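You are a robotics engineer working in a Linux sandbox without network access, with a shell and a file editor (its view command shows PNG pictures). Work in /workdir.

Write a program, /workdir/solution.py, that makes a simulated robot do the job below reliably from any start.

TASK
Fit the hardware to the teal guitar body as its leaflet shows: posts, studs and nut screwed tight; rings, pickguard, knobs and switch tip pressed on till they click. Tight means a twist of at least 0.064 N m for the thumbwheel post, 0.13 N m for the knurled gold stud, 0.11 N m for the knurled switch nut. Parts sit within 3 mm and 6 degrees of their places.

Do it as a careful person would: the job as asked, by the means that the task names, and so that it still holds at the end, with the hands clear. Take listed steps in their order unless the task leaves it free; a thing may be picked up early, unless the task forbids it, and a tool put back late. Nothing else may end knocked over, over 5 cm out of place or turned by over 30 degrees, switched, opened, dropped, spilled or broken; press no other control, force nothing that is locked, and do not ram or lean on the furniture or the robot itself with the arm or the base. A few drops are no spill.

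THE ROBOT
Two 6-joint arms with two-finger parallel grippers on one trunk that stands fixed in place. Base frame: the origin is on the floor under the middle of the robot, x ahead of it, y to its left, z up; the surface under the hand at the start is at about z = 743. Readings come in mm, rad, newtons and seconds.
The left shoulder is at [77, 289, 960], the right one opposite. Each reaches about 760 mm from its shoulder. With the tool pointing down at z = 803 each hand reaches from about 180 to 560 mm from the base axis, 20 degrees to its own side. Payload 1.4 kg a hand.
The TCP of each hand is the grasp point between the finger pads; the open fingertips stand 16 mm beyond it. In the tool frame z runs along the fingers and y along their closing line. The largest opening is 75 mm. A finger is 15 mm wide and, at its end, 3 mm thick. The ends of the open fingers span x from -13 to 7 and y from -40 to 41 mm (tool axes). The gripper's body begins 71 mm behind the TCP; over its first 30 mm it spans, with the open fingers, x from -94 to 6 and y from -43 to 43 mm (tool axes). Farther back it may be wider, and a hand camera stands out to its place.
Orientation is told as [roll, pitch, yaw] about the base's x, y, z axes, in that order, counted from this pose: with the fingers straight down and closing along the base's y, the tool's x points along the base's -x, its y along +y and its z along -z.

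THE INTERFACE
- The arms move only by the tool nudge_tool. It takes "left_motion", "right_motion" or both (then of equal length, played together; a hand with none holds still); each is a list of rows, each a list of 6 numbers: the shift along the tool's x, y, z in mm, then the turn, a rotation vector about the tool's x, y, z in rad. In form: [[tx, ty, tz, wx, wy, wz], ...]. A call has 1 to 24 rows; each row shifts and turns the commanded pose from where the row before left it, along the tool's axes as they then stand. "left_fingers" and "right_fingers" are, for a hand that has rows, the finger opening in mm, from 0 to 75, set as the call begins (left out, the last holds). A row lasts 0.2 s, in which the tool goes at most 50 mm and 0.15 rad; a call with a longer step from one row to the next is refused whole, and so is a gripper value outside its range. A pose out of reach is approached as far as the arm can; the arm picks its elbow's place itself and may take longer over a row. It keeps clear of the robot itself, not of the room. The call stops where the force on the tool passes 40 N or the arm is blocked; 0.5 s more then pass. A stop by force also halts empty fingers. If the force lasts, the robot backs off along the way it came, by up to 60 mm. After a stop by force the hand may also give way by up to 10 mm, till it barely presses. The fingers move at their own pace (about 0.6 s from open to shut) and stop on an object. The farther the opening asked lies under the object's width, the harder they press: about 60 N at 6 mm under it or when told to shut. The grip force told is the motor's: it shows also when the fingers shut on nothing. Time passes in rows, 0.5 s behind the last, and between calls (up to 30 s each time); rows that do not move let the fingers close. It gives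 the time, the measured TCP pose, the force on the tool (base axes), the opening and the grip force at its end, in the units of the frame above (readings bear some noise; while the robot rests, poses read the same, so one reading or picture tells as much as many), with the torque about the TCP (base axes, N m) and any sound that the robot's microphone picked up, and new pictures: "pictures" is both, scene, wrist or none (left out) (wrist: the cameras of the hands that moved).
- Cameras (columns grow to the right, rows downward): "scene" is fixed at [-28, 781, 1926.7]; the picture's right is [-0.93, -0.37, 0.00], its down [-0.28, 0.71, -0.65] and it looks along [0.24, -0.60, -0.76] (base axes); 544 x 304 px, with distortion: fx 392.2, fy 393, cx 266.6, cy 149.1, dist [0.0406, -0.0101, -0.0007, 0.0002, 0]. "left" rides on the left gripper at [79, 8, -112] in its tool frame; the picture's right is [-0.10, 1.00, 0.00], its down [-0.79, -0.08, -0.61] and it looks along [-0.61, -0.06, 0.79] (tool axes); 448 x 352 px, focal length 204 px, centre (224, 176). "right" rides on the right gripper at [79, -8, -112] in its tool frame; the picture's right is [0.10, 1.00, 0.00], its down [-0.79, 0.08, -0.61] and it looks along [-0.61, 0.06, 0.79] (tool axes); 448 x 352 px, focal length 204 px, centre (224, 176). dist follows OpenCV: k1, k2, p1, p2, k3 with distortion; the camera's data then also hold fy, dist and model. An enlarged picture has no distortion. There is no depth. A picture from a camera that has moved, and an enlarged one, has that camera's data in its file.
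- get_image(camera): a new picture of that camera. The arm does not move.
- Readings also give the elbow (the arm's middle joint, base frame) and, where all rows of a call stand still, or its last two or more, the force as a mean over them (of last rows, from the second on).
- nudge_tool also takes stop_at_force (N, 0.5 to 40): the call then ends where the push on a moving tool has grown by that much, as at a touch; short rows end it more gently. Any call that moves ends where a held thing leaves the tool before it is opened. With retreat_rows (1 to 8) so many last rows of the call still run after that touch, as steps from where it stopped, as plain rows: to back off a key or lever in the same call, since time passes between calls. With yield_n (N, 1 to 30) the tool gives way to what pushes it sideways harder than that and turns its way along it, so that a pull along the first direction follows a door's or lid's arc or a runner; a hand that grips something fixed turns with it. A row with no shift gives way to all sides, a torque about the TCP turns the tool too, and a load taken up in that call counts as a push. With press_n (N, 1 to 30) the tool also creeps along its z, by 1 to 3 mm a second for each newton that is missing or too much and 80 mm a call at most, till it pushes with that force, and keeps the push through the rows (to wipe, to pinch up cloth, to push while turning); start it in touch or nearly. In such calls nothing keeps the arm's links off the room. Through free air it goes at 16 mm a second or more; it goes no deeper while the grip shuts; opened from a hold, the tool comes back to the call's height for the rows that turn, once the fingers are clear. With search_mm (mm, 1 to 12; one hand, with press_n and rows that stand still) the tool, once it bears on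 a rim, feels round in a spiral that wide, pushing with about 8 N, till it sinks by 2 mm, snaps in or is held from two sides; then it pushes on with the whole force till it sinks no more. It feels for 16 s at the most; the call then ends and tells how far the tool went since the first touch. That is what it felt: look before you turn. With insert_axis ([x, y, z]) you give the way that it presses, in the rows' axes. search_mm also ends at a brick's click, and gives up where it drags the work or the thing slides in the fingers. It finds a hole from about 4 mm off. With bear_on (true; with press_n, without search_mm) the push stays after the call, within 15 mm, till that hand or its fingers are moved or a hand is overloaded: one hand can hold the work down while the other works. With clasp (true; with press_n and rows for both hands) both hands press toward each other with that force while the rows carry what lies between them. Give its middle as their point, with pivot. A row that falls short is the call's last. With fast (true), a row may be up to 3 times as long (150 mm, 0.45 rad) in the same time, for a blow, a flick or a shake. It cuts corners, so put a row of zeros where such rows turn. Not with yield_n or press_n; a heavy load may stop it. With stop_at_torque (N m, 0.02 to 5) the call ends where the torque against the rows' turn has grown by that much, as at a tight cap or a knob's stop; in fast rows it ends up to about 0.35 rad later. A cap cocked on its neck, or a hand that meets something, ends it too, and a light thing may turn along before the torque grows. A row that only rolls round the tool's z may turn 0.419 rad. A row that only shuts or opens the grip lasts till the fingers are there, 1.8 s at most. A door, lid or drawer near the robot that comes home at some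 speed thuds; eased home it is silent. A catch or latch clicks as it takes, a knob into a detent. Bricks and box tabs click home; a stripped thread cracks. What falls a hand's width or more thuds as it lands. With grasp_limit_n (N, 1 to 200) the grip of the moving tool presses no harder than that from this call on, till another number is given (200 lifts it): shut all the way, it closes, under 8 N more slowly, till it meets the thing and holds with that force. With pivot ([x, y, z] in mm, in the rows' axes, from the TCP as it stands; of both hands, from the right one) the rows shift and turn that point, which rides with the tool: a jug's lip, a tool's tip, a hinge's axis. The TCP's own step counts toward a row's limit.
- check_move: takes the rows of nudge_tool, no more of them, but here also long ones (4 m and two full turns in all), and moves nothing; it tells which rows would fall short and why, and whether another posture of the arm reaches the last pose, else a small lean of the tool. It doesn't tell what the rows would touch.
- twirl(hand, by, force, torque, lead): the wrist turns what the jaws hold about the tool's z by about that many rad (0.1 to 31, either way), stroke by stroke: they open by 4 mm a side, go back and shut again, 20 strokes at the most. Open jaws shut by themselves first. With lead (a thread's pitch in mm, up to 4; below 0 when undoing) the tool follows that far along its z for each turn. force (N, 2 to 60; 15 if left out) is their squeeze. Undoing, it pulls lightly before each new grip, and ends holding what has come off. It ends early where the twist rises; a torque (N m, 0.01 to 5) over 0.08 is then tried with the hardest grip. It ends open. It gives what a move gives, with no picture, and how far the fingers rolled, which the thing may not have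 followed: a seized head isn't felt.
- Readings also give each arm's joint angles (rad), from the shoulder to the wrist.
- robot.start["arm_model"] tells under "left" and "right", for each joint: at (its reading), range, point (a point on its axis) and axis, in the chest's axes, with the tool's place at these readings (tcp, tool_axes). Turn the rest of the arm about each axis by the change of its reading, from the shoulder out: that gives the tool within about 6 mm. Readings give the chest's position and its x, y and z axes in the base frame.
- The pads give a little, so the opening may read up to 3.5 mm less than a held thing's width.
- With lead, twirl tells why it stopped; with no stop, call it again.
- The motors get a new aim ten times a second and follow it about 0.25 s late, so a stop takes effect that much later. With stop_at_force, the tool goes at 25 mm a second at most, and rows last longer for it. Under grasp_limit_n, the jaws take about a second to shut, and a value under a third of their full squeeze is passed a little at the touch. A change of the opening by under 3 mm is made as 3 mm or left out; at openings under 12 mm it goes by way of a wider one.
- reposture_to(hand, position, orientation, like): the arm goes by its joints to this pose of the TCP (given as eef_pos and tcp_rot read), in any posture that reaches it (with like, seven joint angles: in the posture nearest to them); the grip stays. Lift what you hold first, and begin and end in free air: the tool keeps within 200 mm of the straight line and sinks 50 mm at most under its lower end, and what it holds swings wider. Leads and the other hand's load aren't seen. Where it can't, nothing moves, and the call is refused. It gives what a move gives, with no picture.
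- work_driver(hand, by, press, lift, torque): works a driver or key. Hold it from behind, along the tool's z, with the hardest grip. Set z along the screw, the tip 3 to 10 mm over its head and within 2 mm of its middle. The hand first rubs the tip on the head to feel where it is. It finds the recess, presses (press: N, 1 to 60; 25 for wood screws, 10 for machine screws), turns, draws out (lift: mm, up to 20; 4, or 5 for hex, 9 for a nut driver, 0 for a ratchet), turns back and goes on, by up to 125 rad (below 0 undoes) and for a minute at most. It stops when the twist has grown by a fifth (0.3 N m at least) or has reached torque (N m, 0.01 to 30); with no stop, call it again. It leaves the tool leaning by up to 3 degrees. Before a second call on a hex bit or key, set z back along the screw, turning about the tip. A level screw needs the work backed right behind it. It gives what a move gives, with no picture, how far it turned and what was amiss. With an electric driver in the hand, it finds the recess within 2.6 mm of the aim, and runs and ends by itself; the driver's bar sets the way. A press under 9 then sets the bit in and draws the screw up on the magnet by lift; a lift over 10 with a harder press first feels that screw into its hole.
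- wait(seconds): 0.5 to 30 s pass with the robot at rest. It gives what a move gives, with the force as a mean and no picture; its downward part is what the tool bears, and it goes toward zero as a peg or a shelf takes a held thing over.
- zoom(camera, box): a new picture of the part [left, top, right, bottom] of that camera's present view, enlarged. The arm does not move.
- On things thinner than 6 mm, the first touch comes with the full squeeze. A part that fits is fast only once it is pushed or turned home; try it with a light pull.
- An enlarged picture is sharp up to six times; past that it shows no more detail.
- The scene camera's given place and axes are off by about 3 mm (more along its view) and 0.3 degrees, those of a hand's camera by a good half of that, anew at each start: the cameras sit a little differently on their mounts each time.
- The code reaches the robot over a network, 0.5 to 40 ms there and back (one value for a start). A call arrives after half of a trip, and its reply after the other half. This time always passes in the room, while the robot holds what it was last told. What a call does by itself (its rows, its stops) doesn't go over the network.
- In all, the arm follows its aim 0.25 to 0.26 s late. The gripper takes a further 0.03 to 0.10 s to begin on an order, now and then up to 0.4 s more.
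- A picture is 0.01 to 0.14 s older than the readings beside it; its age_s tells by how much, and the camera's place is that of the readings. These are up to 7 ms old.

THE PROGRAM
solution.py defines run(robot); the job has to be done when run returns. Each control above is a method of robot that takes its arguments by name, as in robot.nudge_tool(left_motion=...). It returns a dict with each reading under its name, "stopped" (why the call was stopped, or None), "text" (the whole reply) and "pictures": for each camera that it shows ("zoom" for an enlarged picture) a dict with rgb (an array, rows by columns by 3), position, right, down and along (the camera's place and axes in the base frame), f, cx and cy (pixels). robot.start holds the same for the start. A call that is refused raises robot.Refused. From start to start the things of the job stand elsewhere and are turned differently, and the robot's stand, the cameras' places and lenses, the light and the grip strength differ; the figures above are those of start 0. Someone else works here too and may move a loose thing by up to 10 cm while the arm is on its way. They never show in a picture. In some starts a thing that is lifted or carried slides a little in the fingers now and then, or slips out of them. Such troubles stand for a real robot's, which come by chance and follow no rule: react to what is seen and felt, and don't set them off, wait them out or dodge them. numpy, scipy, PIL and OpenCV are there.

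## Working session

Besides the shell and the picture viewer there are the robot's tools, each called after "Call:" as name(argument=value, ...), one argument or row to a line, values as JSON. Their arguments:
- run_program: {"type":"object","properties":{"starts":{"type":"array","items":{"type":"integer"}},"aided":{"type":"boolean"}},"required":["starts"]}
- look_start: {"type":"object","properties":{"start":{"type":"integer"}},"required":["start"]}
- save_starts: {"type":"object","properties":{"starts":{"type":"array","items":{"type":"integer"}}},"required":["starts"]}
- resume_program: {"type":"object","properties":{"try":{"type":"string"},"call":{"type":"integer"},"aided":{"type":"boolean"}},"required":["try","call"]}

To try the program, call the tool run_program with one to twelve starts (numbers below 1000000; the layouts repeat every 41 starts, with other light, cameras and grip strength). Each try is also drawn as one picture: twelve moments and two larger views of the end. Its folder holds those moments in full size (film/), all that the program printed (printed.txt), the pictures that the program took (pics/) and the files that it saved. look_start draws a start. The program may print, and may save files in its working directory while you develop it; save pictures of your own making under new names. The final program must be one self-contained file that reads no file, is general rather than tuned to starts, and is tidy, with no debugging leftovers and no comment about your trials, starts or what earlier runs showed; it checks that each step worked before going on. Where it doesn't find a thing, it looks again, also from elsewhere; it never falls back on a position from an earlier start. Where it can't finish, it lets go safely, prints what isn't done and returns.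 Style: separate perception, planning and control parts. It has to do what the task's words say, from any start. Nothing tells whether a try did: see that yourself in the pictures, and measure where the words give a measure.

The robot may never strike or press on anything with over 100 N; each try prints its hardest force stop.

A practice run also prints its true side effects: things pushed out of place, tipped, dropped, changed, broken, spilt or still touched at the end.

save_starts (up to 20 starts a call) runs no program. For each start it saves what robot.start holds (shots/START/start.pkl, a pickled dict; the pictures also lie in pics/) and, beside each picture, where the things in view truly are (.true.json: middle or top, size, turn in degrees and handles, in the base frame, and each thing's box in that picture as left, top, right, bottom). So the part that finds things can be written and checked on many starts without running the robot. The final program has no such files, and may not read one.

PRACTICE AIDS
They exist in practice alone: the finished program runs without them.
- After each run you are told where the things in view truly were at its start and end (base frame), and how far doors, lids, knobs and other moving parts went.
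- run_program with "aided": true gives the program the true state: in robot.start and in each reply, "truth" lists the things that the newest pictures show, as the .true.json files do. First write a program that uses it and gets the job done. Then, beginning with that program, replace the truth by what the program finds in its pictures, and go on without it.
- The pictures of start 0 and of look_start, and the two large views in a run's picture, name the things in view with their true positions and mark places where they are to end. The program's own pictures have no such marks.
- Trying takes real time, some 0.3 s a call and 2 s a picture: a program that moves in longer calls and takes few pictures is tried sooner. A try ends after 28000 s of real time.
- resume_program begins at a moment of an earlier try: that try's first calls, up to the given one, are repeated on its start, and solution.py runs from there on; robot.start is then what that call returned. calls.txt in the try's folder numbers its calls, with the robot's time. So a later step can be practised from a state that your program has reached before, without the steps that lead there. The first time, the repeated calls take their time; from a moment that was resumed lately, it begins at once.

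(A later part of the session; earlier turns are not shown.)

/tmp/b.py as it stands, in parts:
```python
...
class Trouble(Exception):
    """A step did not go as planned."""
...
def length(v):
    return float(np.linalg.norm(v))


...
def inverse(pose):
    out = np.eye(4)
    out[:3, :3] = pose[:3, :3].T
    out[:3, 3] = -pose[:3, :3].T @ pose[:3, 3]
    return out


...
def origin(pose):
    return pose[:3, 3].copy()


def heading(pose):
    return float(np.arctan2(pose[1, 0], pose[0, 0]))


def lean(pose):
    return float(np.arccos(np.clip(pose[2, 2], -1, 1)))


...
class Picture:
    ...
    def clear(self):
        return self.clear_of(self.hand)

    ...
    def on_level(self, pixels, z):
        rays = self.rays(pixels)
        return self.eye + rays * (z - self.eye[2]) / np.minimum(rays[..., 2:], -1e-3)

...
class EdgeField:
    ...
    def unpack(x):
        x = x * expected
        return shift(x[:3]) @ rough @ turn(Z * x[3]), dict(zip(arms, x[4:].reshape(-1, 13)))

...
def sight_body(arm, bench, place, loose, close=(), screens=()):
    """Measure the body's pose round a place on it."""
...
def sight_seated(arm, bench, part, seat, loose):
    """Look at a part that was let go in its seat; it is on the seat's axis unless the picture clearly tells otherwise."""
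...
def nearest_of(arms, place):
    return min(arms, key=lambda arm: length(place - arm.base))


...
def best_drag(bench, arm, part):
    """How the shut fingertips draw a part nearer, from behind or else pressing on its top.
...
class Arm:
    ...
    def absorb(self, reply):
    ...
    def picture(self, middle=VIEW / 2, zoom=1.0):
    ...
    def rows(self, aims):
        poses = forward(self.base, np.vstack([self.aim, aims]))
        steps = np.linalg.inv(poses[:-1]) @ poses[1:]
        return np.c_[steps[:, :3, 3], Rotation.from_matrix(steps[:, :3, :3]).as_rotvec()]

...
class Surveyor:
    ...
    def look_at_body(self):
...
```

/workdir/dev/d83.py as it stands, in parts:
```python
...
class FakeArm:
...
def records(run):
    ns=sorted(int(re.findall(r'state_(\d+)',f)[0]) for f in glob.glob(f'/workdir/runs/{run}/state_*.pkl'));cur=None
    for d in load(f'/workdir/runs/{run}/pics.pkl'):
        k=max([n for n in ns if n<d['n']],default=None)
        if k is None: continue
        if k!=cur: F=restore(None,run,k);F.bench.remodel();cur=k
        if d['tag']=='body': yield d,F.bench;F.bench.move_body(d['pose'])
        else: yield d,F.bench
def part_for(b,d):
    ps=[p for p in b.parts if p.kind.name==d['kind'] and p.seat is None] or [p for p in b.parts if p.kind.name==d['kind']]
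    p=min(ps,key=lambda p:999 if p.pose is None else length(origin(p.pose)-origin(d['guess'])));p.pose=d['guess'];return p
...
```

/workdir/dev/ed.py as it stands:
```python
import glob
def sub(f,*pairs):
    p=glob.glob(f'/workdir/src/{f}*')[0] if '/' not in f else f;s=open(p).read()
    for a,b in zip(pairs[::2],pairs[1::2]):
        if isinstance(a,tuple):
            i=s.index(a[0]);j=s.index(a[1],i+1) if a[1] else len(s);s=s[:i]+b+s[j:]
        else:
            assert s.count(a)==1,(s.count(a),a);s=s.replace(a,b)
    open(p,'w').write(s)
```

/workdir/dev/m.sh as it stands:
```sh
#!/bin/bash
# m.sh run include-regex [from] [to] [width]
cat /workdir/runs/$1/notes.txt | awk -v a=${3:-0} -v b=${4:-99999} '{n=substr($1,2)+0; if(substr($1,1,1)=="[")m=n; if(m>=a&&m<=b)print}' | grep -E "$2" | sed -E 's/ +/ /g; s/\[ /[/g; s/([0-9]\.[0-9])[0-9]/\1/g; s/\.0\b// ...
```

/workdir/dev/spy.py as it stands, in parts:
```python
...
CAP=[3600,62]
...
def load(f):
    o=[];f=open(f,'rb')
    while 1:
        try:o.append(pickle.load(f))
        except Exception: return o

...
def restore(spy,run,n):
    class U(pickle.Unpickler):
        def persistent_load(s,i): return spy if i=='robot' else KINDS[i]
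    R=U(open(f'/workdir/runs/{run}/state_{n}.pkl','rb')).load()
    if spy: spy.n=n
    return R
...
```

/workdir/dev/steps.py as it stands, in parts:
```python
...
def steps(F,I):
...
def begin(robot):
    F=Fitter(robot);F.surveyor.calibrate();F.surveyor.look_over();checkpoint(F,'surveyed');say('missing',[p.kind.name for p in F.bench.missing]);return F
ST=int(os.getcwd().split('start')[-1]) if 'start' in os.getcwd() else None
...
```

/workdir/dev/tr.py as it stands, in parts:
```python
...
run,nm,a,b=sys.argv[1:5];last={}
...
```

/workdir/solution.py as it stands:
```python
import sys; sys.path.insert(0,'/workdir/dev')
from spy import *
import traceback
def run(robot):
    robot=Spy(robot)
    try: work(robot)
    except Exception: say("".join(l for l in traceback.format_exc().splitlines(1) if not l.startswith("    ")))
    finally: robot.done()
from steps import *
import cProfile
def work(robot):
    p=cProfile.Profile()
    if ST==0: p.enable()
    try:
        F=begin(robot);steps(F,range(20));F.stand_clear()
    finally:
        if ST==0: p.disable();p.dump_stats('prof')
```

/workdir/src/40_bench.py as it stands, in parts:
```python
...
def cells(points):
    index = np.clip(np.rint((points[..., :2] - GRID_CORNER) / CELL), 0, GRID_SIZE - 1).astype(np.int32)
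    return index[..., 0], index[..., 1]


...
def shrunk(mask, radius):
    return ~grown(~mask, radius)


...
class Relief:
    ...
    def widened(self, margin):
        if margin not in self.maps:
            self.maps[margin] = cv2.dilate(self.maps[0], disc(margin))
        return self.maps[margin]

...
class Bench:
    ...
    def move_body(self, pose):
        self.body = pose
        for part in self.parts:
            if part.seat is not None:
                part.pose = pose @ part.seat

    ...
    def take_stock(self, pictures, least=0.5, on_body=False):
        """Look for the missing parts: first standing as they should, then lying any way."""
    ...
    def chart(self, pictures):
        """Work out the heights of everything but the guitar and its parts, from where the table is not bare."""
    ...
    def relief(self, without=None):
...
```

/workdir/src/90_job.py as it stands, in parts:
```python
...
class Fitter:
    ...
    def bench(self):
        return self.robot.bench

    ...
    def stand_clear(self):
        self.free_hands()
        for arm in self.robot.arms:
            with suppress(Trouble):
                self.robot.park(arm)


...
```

```bash
cd /workdir/dev && cat tr.py && cat > d90.py <<'EOF'
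"""replay seated looks"""
from d83 import *
class Two(FakeArm):
    def __init__(s,a,b): s.ps=[unpack(a['pic']),unpack(b['pic'])];s.tool=a['tool']
    def picture_of(s,*a): return s.ps.pop(0)
HOME={'post':791,'tailpiece':792,'stud':788,'bridge':800,'humbucker':784,'ring':789,'pickguard':793,'knob':796,'plate':786}
log=[]
lib.say=lambda*a:log.append(a)
for run in sys.argv[1:]:
    T={c[0]:c[4].get('truth') for c in load(f'/workdir/runs/{run}/calls.pkl')}
    out={};last=None;t0=time.time();cnt=0
    for d,b in records(run):
        if d['tag']=='body' and last is not None and last['tag']=='part' and last['n']==d['n']-1:
            p=part_for(b,last);seat=min((s for k,s in STEPS if k is p.kind),key=lambda s:length(origin(b.body@s)-origin(p.pose)))
            b.move_body(prev);log.clear();cnt+=1
            try: sight_seated(Two(last,d),b,p,seat,last['reach']/5);o=origin(inverse(b.body@seat)@p.pose)
            except Trouble: o=np.full(3,99)
            old=origin(inverse(d['pose']@seat)@last['pose']);nm=p.kind.name.split()[-1]
            ts=[t for t in T[d['n']] or T[last['n']] or [] if nm in t['name']];h=np.nan
            if ts and nm in HOME: h=min(ts,key=lambda t:length(np.array(t['centre'])-p.middle))['centre'][2]-HOME[nm]
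            sup=[a[1] for a in log if a[0]=='  seated']+[0]
            out.setdefault(nm,[]).append('%.0f:%.1f>%.1f%s/%d'%(h,old[2],o[2],'(%.0f)'%length(o[:2]) if length(o[:2])>1.5 else '',sup[0]*100))
            p.pose=last['pose']
        elif d['tag'] in('part','grip'): part_for(b,d).pose=d['pose']
        if d['tag']=='body': prev=d['pose']
        elif last is None: prev=b.body
        last=d
    print(run,cnt,round(time.time()-t0))
    print('  '+' | '.join(k+' '+' '.join(v[:16]) for k,v in out.items()))
EOF
(python d90.py 033_start1 033_start4 > /tmp/a.txt 2>&1 &) ; python d90.py 033_start0 033_start5 2>&1 | head -c 3500; sleep 5; head -c 3500 /tmp/a.txt
```

```text
"""tr.py run name from to : truth changes"""
from spy import *
run,nm,a,b=sys.argv[1:5];last={}
for n,name,kw,dt,r in load(f'/workdir/runs/{run}/calls.pkl'):
    for i,t in enumerate([t for t in r.get('truth') or [] if nm in t['name']]):
        if int(a)<=n<=int(b):
            v=np.array([*t['centre'],t.get('tilt') or 0,(t.get('yaw') or 0)*(not any(k in nm for k in('stud','post','knob','plate')))]);k=str(i)
            if k not in last or abs(v-last[k]).max()>float(os.environ.get('TH',.9)): print(n,k[-9:],*v.astype(int),end=' | ');last[k]=v
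print()
033_start0 81 12
  post 4:2.7>2.7/81 4:2.7>2.8/80 4:2.5>2.5/82 4:2.7>2.7/83 3:1.9>2.0/81 2:0.8>0.6/82 2:0.8>0.8/83 1:0.0>0.1/82 0:-0.3>-0.2/81 4:2.7>2.7/83 4:2.7>2.7/82 4:2.3>2.2/83 4:2.8>2.8/83 3:2.0>2.1/84 2:1.5>1.5/83 2:0.7>0.7/81 | tailpiece 0:0.6>0.5/86 | stud 7:9.4>6.0/92 7:9.5>7.1/88 7:9.6>6.8/88 7:9.4>6.9/90 7:8.7>6.2/91 6:8.1>5.5/89 5:7.5>3.9/94 5:7.3>4.6/90 5:7.1>4.3/90 5:6.8>4.4/87 4:6.2>3.7/92 4:3.3>2.7/93 4:3.3>3.2/94 4:4.8>4.3/92 4:3.6>3.1/92 3:3.0>2.5/95 | bridge 0:1.3>1.4/83 | humbucker 0:-0.1>-0.1/86 0:-0.2>-0.2/97 0:0.2>0.3/94 | ring 0:0.5>0.5/99 0:0.4>0.3/97 0:0.1>0.1/98 | pickguard 0:-0.8>-0.7/98 | knob -48:0.1>0.1/83 -48:0.1>0.0/82 0:0.6>0.6/90 0:0.7>0.7/86 | plate 0:0.2>0.4/95 | nut nan:4.5>4.5/72 nan:5.0>4.9/83 nan:4.7>4.6/79 nan:5.0>5.0/85 nan:5.9>4.2/86 nan:5.0>3.8/76 nan:4.3>2.9/76 nan:3.4>2.2/80 nan:2.9>1.5/85 nan:2.0>0.9/86 nan:1.9>0.2/87 nan:-0.4>-0.9/83 nan:-1.8>-1.5/89 nan:-1.6>-1.1/87 | tip nan:1.1>0.6/66
033_start5 58 8
  post 4:2.9>2.8/88 4:2.4>2.2/82 4:2.3>2.4/83 4:3.6>2.7/87 3:3.1>2.1/86 2:2.2>1.1/86 2:1.7>0.7/85 1:0.9>0.1/86 0:-0.4>-0.4/89 | tailpiece 0:0.4>0.0/86 0:0.3>0.4/79 | stud 7:6.9>6.3/92 7:6.9>7.0/93 7:6.9>6.8/93 7:6.7>6.6/90 7:5.9>5.8/93 6:5.3>5.2/95 5:4.4>4.5/90 4:3.7>3.5/93 3:2.7>2.7/92 3:2.1>2.0/96 2:1.0>1.0/94 1:-0.4>-0.0/89 0:-1.1>-0.9/93 0:-1.3>-1.0/92 7:6.5>6.4/93 7:7.3>7.2/88 | bridge -4:-3.0>-1.6/89 | humbucker 0:-0.8>-0.7/87 0:-0.0>-0.1/96 0:-0.1>-0.1/94 | ring 0:0.1>0.3/98 0:0.3>0.5/97 0:0.1>0.0/97 | pickguard 0:-1.1>-0.9/91 | knob -48:0.1>0.1/81 -48:0.0>0.0/83 0:0.6>0.6/93 0:0.8>0.7/88 | plate 0:0.6>0.5/96 | nut nan:5.4>5.4/84 nan:3.7>3.9/68 nan:4.8>4.7/82 nan:4.7>4.6/77 nan:5.0>4.9/80 nan:6.3>4.3/85
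033_start1 76 12
  post 3:3.5>3.3/85 3:2.9>2.6/85 3:2.7>2.7/86 3:3.1>3.1/81 3:2.4>2.4/85 2:1.7>1.6/87 2:1.1>1.0/85 1:0.3>0.4/83 0:-0.1>-0.1/83 3:3.5>3.4/83 3:3.1>2.9/81 3:2.8>2.8/82 3:3.2>3.2/81 3:2.6>2.6/83 2:2.0>2.0/81 2:1.2>1.2/81 | tailpiece 0:0.9>0.9/84 0:0.6>0.5/71 | stud 7:6.7>6.8/94 7:7.2>7.5/88 7:6.7>6.8/91 7:6.8>6.9/90 7:6.2>6.3/88 6:5.3>5.5/90 5:4.4>4.7/90 4:3.6>3.7/89 3:2.7>2.9/93 3:1.9>2.1/91 2:1.1>1.1/96 1:-0.6>-0.0/94 0:-1.3>-0.8/90 0:-0.5>-0.5/93 7:11.7>8.3/84 7:5.7>6.3/91 | bridge 0:1.5>0.9/84 | humbucker 0:-0.4>-0.3/89 0:-0.1>-0.1/97 0:-0.1>-0.0/93 | ring 0:0.6>0.6/98 0:0.6>0.7/94 0:0.1>0.1/98 | pickguard 0:-1.0>-0.8/91 | knob -48:-0.1>0.0/79 -48:-0.1>-0.0/78 0:0.9>1.0/84 0:0.9>0.9/85 | plate 0:1.2>1.0/99 | nut nan:4.5>4.8/73 nan:4.6>4.6/80 nan:4.7>4.7/81 nan:4.9>4.8/84 nan:4.4>4.3/82 nan:3.6>3.6/80 nan:3.0>2.9/82 nan:2.2>2.2/84 nan:1.4>1.4/83 nan:0.8>0.8/88 nan:-0.6>-0.0/87 nan:-1.3>-1.2/92 nan:-1.9>-1.4/86 nan:-2.1>-1.3/86 | tip nan:-0.0>-0.1/66
033_start4 79 11
  post 3:3.2>3.2/87 3:2.8>2.9/79 3:2.4>2.4/78 3:2.8>2.8/80 3:2.1>2.2/79 2:1.5>1.5/80 2:0.8>0.9/78 1:0.2>0.2/78 0:0.3>0.2/81 3:3.0>3.0/80 3:2.8>2.9/80 3:2.5>2.5/79 3:2.7>2.8/81 3:2.1>2.1/83 2:1.3>1.4/79 1:0.8>0.8/81 | tailpiece 0:0.8>0.5/87 0:9.3>1.0/81 0:1.3>1.2/85 0:0.9>0.7/83 0:1.1>1.0/83 | stud 7:6.7>6.8/89 7:7.2>6.5/91 7:6.6>6.8/91 7:6.7>6.9/91 7:6.8>7.0/91 7:6.0>6.0/89 6:5.1>5.2/91 5:4.3>4.5/91 4:4.0>3.7/92 3:3.2>2.7/94 3:2.4>2.1/91 7:6.6>6.6/87 7:7.1>7.0/88 7:7.0>7.2/87 7:7.7>7.7/89 7:6.2>6.2/89 | bridge 0:1.6>0.8/83 | humbucker 0:-0.6>0.5/83 0:-0.1>-0.1/96 0:0.0>0.2/87 | ring 0:0.2>0.8/98 0:0.7>0.6/96 0:0.4>0.4/98 | pickguard 0:-0.5>-0.3/96 | knob -48:0.1>0.1/82 -48:0.2>0.2/78 0:1.6>1.5/87 0:0.7>0.7/88 | plate 0:0.6>1.1/93 | nut nan:4.1>4.2/91 nan:4.3>4.5/76 nan:4.5>4.6/79 nan:4.9>4.9/86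 nan:5.3>4.2/83 nan:5.0>3.8/75 nan:4.1>3.0/75 nan:3.2>2.3/78 nan:2.6>1.4/83 nan:1.8>0.7/86 nan:1.1>0.0/87 nan:-0.3>-1.1/87 nan:-1.1>-1.7/87 nan:-2.7>-2.0/94 | tip nan:1.8>1.2/70
```

```bash
cd /workdir/dev && cat > d91.py <<'EOF'
from d83 import *
run,a,z=sys.argv[1],int(sys.argv[2]),int(sys.argv[3]);cur=None;log=[]
lib.say=lambda*a:log.append(a)
for d,b in records(run):
    if d['n']>z: break
    if d['tag'] in('part','grip'): p=part_for(b,d);p.pose=d['pose'];last=d
    if d['tag']=='body' and d['n']>=a:
        seat=min((s for k,s in STEPS if k is p.kind),key=lambda s:length(origin(b.body@s)-origin(p.pose)))
        if cur is None: cur=ref=d['guess']
        b.move_body(cur);log.clear()
        sight_body(FakeArm(d),b,origin(seat),4 if cur is ref or length(origin(d['tool'])-origin(pt))>20 else 1,[unpack(last['pic'])],p.solids);cur=b.body;pt=d['tool']
        print(d['n'],p.kind.name[-5:],'old',(origin(d['pose']@seat)-origin(ref@seat)).round(1),'new',(origin(cur@seat)-origin(ref@seat)).round(1),round(log[-1][2],2))
EOF
python d91.py 033_start7 380 500 2>&1 | sed -E 's/ +/ /g' | head -c 2000; cat > d92.py <<'EOF'
from d83 import *
run,n=sys.argv[1],int(sys.argv[2])
for d,b in records(run):
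    if d['n']>n: break
    if d['tag']=='part': p=part_for(b,d);p.pose=d['pose'];B=b
k=max(int(re.findall(r'state_(\d+)',f)[0]) for f in glob.glob(f'/workdir/runs/{run}/state_*.pkl') if int(re.findall(r'state_(\d+)',f)[0])<=n)
F=restore(None,run,k);arms=F.robot.arms
for p in B.parts:
    if p.kind.name==sys.argv[3] and p.seat is None:
        arm=nearest_of(arms,p.middle);print(p.middle,lean(p.pose),np.degrees(heading(p.pose)),length((p.middle-arm.base)[:2]));best_drag(B,arm,p)
        h=B.relief().widened(0)-B.table;c=cells(p.middle);w=h[c[0]-110:c[0]+50,max(c[1]-70,0):c[1]+110]
        cv2.imwrite('/workdir/v/a.png',cv2.resize(cv2.applyColorMap(np.uint8(np.clip(w*4,0,255)),2)[::-1,::-1],None,fx=3,fy=3,interpolation=0))
EOF
python d92.py 033_start9 1440 "pickup ring" 2>&1 | head -c 1000
```

```text
382 piece old [-0.2 0.2 -0.4] new [-0.3 0.3 -0.3] 0.85
385 piece old [-0.1 0.2 -1.2] new [-0.2 0.2 -1.1] 0.84
388 piece old [-0.4 0.3 -1.3] new [-0.5 0.3 -1.2] 0.83
392 piece old [-0.5 -0.1 -1.6] new [-0.6 -0. -1.6] 0.84
396 piece old [ 0.6 -1.4 -2.5] new [ 0.4 -1.2 -2.3] 0.89
409 piece old [2.8 3.6 0.2] new [2.8 3.6 0.2] 0.85
423 piece old [ 1. 2.6 -1.7] new [0.5 3.1 0.5] 0.85
426 piece old [ 1.3 2.3 -1.7] new [0.6 2.8 0.5] 0.84
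432 piece old [ 1.4 1.8 -1.7] new [0.7 2.4 0.5] 0.83
435 piece old [ 1.3 1.7 -2.2] new [0.6 2.3 0. ] 0.83
438 piece old [ 0.4 3.8 -1.3] new [-0.3 4.3 0.9] 0.83
441 piece old [ 1.3 2.8 -1.6] new [0.6 3.3 0.6] 0.84
446 piece old [ 1.6 2. -1.2] new [0.9 2.6 1. ] 0.82
453 piece old [ 1.3 2.1 -2.1] new [0.6 2.7 0.2] 0.82
456 piece old [ 1.4 2.2 -2.2] new [0.7 2.7 0.1] 0.83
459 piece old [ 0.5 3.3 -2.9] new [-0.2 3.9 -0.7] 0.82
462 piece old [ 0.8 2.9 -2.8] new [ 0.1 3.4 -0.6] 0.83
467 piece old [ 1.3 2.4 -1.6] new [0.6 2.9 0.6] 0.83
470 piece old [ 1. 2.2 -2.9] new [ 0.3 2.8 -0.7] 0.82
473 piece old [ 0.7 2.5 -3.1] new [ 0. 3.1 -0.9] 0.83
476 piece old [ 1.4 2.7 -1.8] new [0.6 3.2 0.4] 0.82
481 piece old [ 1.5 1.6 -1.4] new [0.7 2.2 0.9] 0.83
486 piece old [ 0.8 1.7 -2.2] new [0.1 2.2 0. ] 0.82
489 piece old [ 0.7 1.6 -3. ] new [-0. 2.2 -0.7] 0.83
492 piece old [ 0.6 2.3 -3.1] new [-0.2 2.8 -0.9] 0.83
495 piece old [ 1.4 2.5 -2.3] new [ 0.6 3.1 -0. ] 0.83
500 piece old [ 1.5 2.4 -1.2] new [0.8 2.9 0.9] 0.82
[ 694.15 -654.29  749.86] 0.023644025690924685 142.80483535956668 726.4098896494337
drag pickup ring 8.21 [-45.45   7.12   0.  ] tilt 0.88 side -0.54 [20.85  0.11 12.11]
```

```bash
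cd /workdir/dev && ./m.sh 033_start9 'drag|TROUBLE|part|assigned|=====|>>' 1300 1620 170 | grep -v settle | head -40
```

```text
[1417 1594s] assigned pickup ring 0.9 [694.3 -654.2 749] 0
[1417 1594s] assigned pickguard 1 [570.6 -537.4 758.5] 0
[1417 1594s] assigned black knob 0.8 [530 324.3 747.2] 0
[1417 1594s] assigned black knob 0.8 [427.4 109.6 745.1] 0
[1417 1594s] assigned amber knob 0.8 [587 299.9 748.5] 0
[1417 1594s] assigned amber knob 0.9 [333.2 181.7 749.2] 0
[1417 1594s] assigned switch nut 0.9 [309.6 249.1 744.4] 0
[1417 1594s] assigned switch tip 0.9 [406 63.3 751. ] 0
[1417 1594s] assigned switch plate 1 [610.3 -604.8 749.2] 0.2
[1417 1594s] drag pickup ring 8.2 [-45.4 7.1 0. ] tilt 0.8 side -0.5 [20.8 0 11.6]
[1420 1629s] part 18 sup 0.9 hue 1 merit 0.9 moved [0.3 -0.7 2.5] lean 0 foot 6.1
[1420 1629s] drag pickup ring 8.2 [-45.4 7.1 0. ] tilt 0.8 side -0.5 [20.8 0.1 12.2]
[1423 1632s] part 8 sup 0.9 hue 1 merit 0.9 moved [-0.4 0.7 -1.7] lean 0 foot 4.3
[1438 1644s] assigned pickup ring 0.9 [696.4 -657.7 752.3] 0
[1438 1644s] drag pickup ring inf [-22.7 12.6 0. ] tilt 0.2 side -0.2 [20.8 0 9.5]
[1438 1644s] TROUBLE the hands have no way to move the pickup ring [('fit_part', 71), ('fetch', 107), ('draw_nearer', 112), ('best_drag', 220)]
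[1452 1657s] assigned pickup ring 0.8 [696.7 -657.1 751.6] 0
[1452 1657s] drag pickup ring inf [-22.7 12.6 0. ] tilt 0.2 side -0.2 [20.8 0 9.4]
[1452 1657s] TROUBLE the hands have no way to move the pickup ring [('fit_part', 71), ('fetch', 107), ('draw_nearer', 112), ('best_drag', 220)]
[1466 1671s] assigned pickup ring 0.7 [696.4 -657.5 751.8] 0
[1466 1671s] drag pickup ring inf [-22.7 12.6 0. ] tilt 0.2 side -0.2 [20.8 0 9.5]
[1466 1671s] TROUBLE the hands have no way to move the pickup ring [('fit_part', 71), ('fetch', 107), ('draw_nearer', 112), ('best_drag', 220)]
[1480 1684s] assigned pickup ring 0.7 [696.7 -657.8 752.5] 0
[1480 1684s] drag pickup ring inf [-22.7 12.6 0. ] tilt 0.2 side -0.2 [20.8 0 9.5]
[1480 1684s] TROUBLE the hands have no way to move the pickup ring [('fit_part', 71), ('fetch', 107), ('draw_nearer', 112), ('best_drag', 220)]
 File "/workdir/src/90_job.py", line 71, in fit_part
 File "/workdir/src/50_planning.py", line 220, in best_drag
 File "/workdir/src/37_parts.py", line 144, in search
 File "/workdir/src/37_parts.py", line 119, in likely_places
 File "/workdir/src/37_parts.py", line 106, in stencil
[1505 1711s] ===== 12 pickguard
[1509 1722s] part 18 sup 1 hue 1 merit 1 moved [5 -0.9 0.2] lean 0 foot 15.9
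[1512 1726s] part 18 sup 1 hue 1 merit 1 moved [-5.8 0.5 0.8] lean 0 foot 16.8
[1515 1729s] part 18 sup 1 hue 1 merit 1 moved [4 -0.2 -0.7] lean 0 foot 16
[1517 1731s] part 5 sup 0.9 hue 1 merit 0.9 moved [-0.1 0.3 -0.4 ] lean 0 foot 15.6
[1523 1735s] part 5 sup 0.9 hue 1 merit 0.9 moved [-0.5 -0.1 -0.1] lean 0 foot 15.4
[1535 1754s] part 10 sup 0.9 hue 1 merit 0.9 moved [-0 0.7 -0.8] lean 0 foot 7.6
[1538 1758s] part 18 sup 1 hue 1 merit 1 moved [1.4 1. -1.1] lean 0 foot 6.5
[1541 1762s] part 5 sup 0.9 hue 1 merit 0.9 moved [-0.7 0.3 0.4] lean 0 foot 6.9
[1548 1766s] part 5 sup 0.9 hue 1 merit 0.9 moved [-0.2 -0.7 -1.3] lean 0 foot 5.6
```

View /workdir/v/a.png

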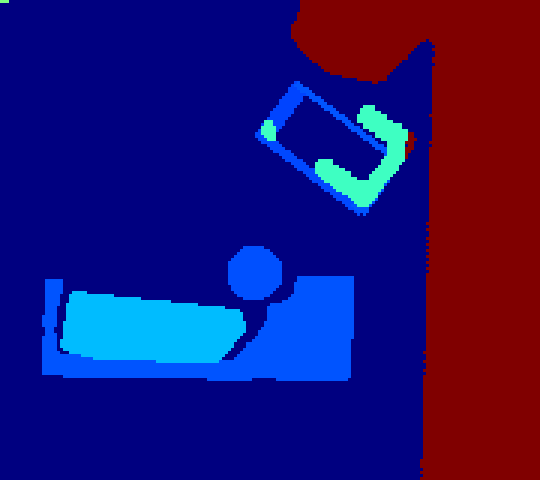

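```bash
cd /workdir/dev && grep -A14 CRASH ../runs/033_start9/notes.txt | head -20 | cut -c1-200; grep -c CRASH ../runs/033*/notes.txt; grep -h missing ../runs/03[23]*/notes.txt | cut -c1-150
```

```text
[1505 1711s] CRASH Traceback (most recent call last):
  File "/workdir/src/90_job.py", line 41, in do_step
  File "/workdir/src/90_job.py", line 71, in fit_part
  File "/workdir/src/90_job.py", line 107, in fetch
  File "/workdir/src/80_skills.py", line 112, in draw_nearer
  File "/workdir/src/50_planning.py", line 220, in best_drag
lib.Trouble: the hands have no way to move the pickup ring

During handling of the above exception, another exception occurred:

Traceback (most recent call last):
  File "/workdir/dev/steps.py", line 5, in steps
  File "/workdir/src/90_job.py", line 46, in do_step
  File "/workdir/src/90_job.py", line 149, in recover
  File "/workdir/src/70_survey.py", line 126, in check_on
../runs/033_start0/notes.txt:0
../runs/033_start1/notes.txt:0
../runs/033_start4/notes.txt:0
../runs/033_start5/notes.txt:0
../runs/033_start6/notes.txt:0
../runs/033_start7/notes.txt:0
../runs/033_start8/notes.txt:3
../runs/033_start9/notes.txt:1
[128 115s] missing []
[126 110s] missing []
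[128 117s] missing []
[128 117s] missing []
[127 111s] missing []
[128 115s] missing []
[128 120s] missing []
[126 112s] missing []
[128 116s] missing []
[127 112s] missing []
[128 118s] missing []
[128 117s] missing []
[128 112s] missing []
[129 116s] missing []
```

```bash
cd /workdir/dev && grep -A26 CRASH ../runs/033_start9/notes.txt | grep -v "^\[" | tail -7 | cut -c1-250;  grep -A30 CRASH ../runs/033_start8/notes.txt | grep -E "Error|error" | cut -c1-200; ./m.sh 033_start9 'assigned pickup|TROUBLE' 0 1420 170 | head -20
```

```text
  File "/workdir/src/70_survey.py", line 136, in look_for
  File "/workdir/src/40_bench.py", line 171, in take_stock
  File "/workdir/src/37_parts.py", line 144, in search
  File "/workdir/src/37_parts.py", line 119, in likely_places
  File "/workdir/src/37_parts.py", line 106, in stencil
ValueError: negative dimensions are not allowed

ValueError: negative dimensions are not allowed
ValueError: negative dimensions are not allowed
ValueError: negative dimensions are not allowed
[129 116s] assigned pickup ring 1 [457.8 -502.4 745.9] 0
[129 116s] assigned pickup ring 0.6 [469.2 -627.8 748.3] 0
[129 116s] assigned pickup ring 0.6 [268.7 138.2 739.4] 1
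[474 546s] TROUBLE the gold stud is not seated [('fit_part', 89)]
[977 1192s] TROUBLE the bridge is not seated [('fit_part', 89)]
[1294 1478s] TROUBLE the pickup ring is not where it was [('fit_part', 71), ('fetch', 107), ('draw_nearer', 112), ('approach', 44), ('sight_part', 17)]
[1417 1594s] assigned pickup ring 0.9 [694.3 -654.2 749] 0
```

```bash
cd /workdir/dev && cat > e92.py <<'EOF'
from ed import sub
sub('37',"    corners = np.clip(picture.on_level([(0, 0), (1, 0), (0, 1), (1, 1)] * picture.size, level), [100, -900, 0], [950, 900, 2e3])\n",
"""    corners = picture.on_level([(0, 0), (1, 0), (0, 1), (1, 1)] * picture.size, level)
    corners = np.clip(corners, [100, -900, level], [950, 900, level])
""")
sub('40',"self.green, self.covered = np.zeros((2, *GRID_SIZE), bool)","self.green = np.zeros(GRID_SIZE, bool)",
"        points = np.dstack([GRID, np.full(GRID_SIZE, self.table)])\n","        points, covered = np.dstack([GRID, np.full(GRID_SIZE, self.table)]), np.zeros(GRID_SIZE, bool)\n",
"self.covered |=","covered |=","shrunk(self.covered &","shrunk(covered &")
sub('70','''        bench.take_stock(pictures, on_body=True)
        if part.pose is None:''','''        bench.take_stock(pictures, on_body=True)
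        bench.chart(pictures)
        if part.pose is None:''')
sub('60','''            reply = self.absorb(self.robot.nudge_tool(**{f"{self.side}_motion": self.rows(part).tolist()}, **options))
''','''            try:
                reply = self.absorb(self.robot.nudge_tool(**{f"{self.side}_motion": self.rows(part).tolist()}, **options))
            except self.robot.Refused as refusal:
                raise Trouble(f"the {self.side} arm refuses: {refusal}") from refusal
''')
sub('90',"            except Trouble as trouble:\n                print(f\"Trying","            except MISHAPS as trouble:\n                print(f\"Trying",
"ATTEMPTS = 8\n","ATTEMPTS = 8\nMISHAPS = Trouble, ValueError, cv2.error    # a fit to a poor picture may also break down in its arithmetic\n",
'''        with suppress(Trouble):
            self.surveyor.look_at_body()''','''        with suppress(*MISHAPS):
            self.surveyor.look_at_body()''',
('    except Trouble as trouble:\n        print(f"Stopping',None),'''    except MISHAPS as trouble:
        print(f"Stopping: {trouble}.")
        print("Not done:", ", ".join(kind.name for kind, _ in STEPS[fitter.done:]))
    finally:
        fitter.stand_clear()
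''')
EOF
python e92.py && cd .. && cat dev/head.txt - > solution.py <<'EOF'
from steps import *
def work(robot):
    F=begin(robot);steps(F,{0:[2,3,4,17,18,19],9:[2,3,4,9,10,11,12]}[ST]);F.stand_clear()
EOF
```

```text
(no output)
```

```bash
cd /workdir && cat dev/head.txt - > solution.py <<'EOF'
from steps import *
def work(robot):
    CAP[:]=800,20
    F=begin(robot);steps(F,{0:[2,3,4],3:[2,3,4],4:[15,16,17,18,19],8:[2,3,4],9:[6,7,8,9,10,11,12],14:[0,1,5],16:[0,1,5,12],17:[6,7,8,9,10,11],18:[6,7,8,9,10,11],19:[2,17,6,7,8,9,10,11]}[ST]);F.stand_clear()
EOF
```

```text
(no output)
```

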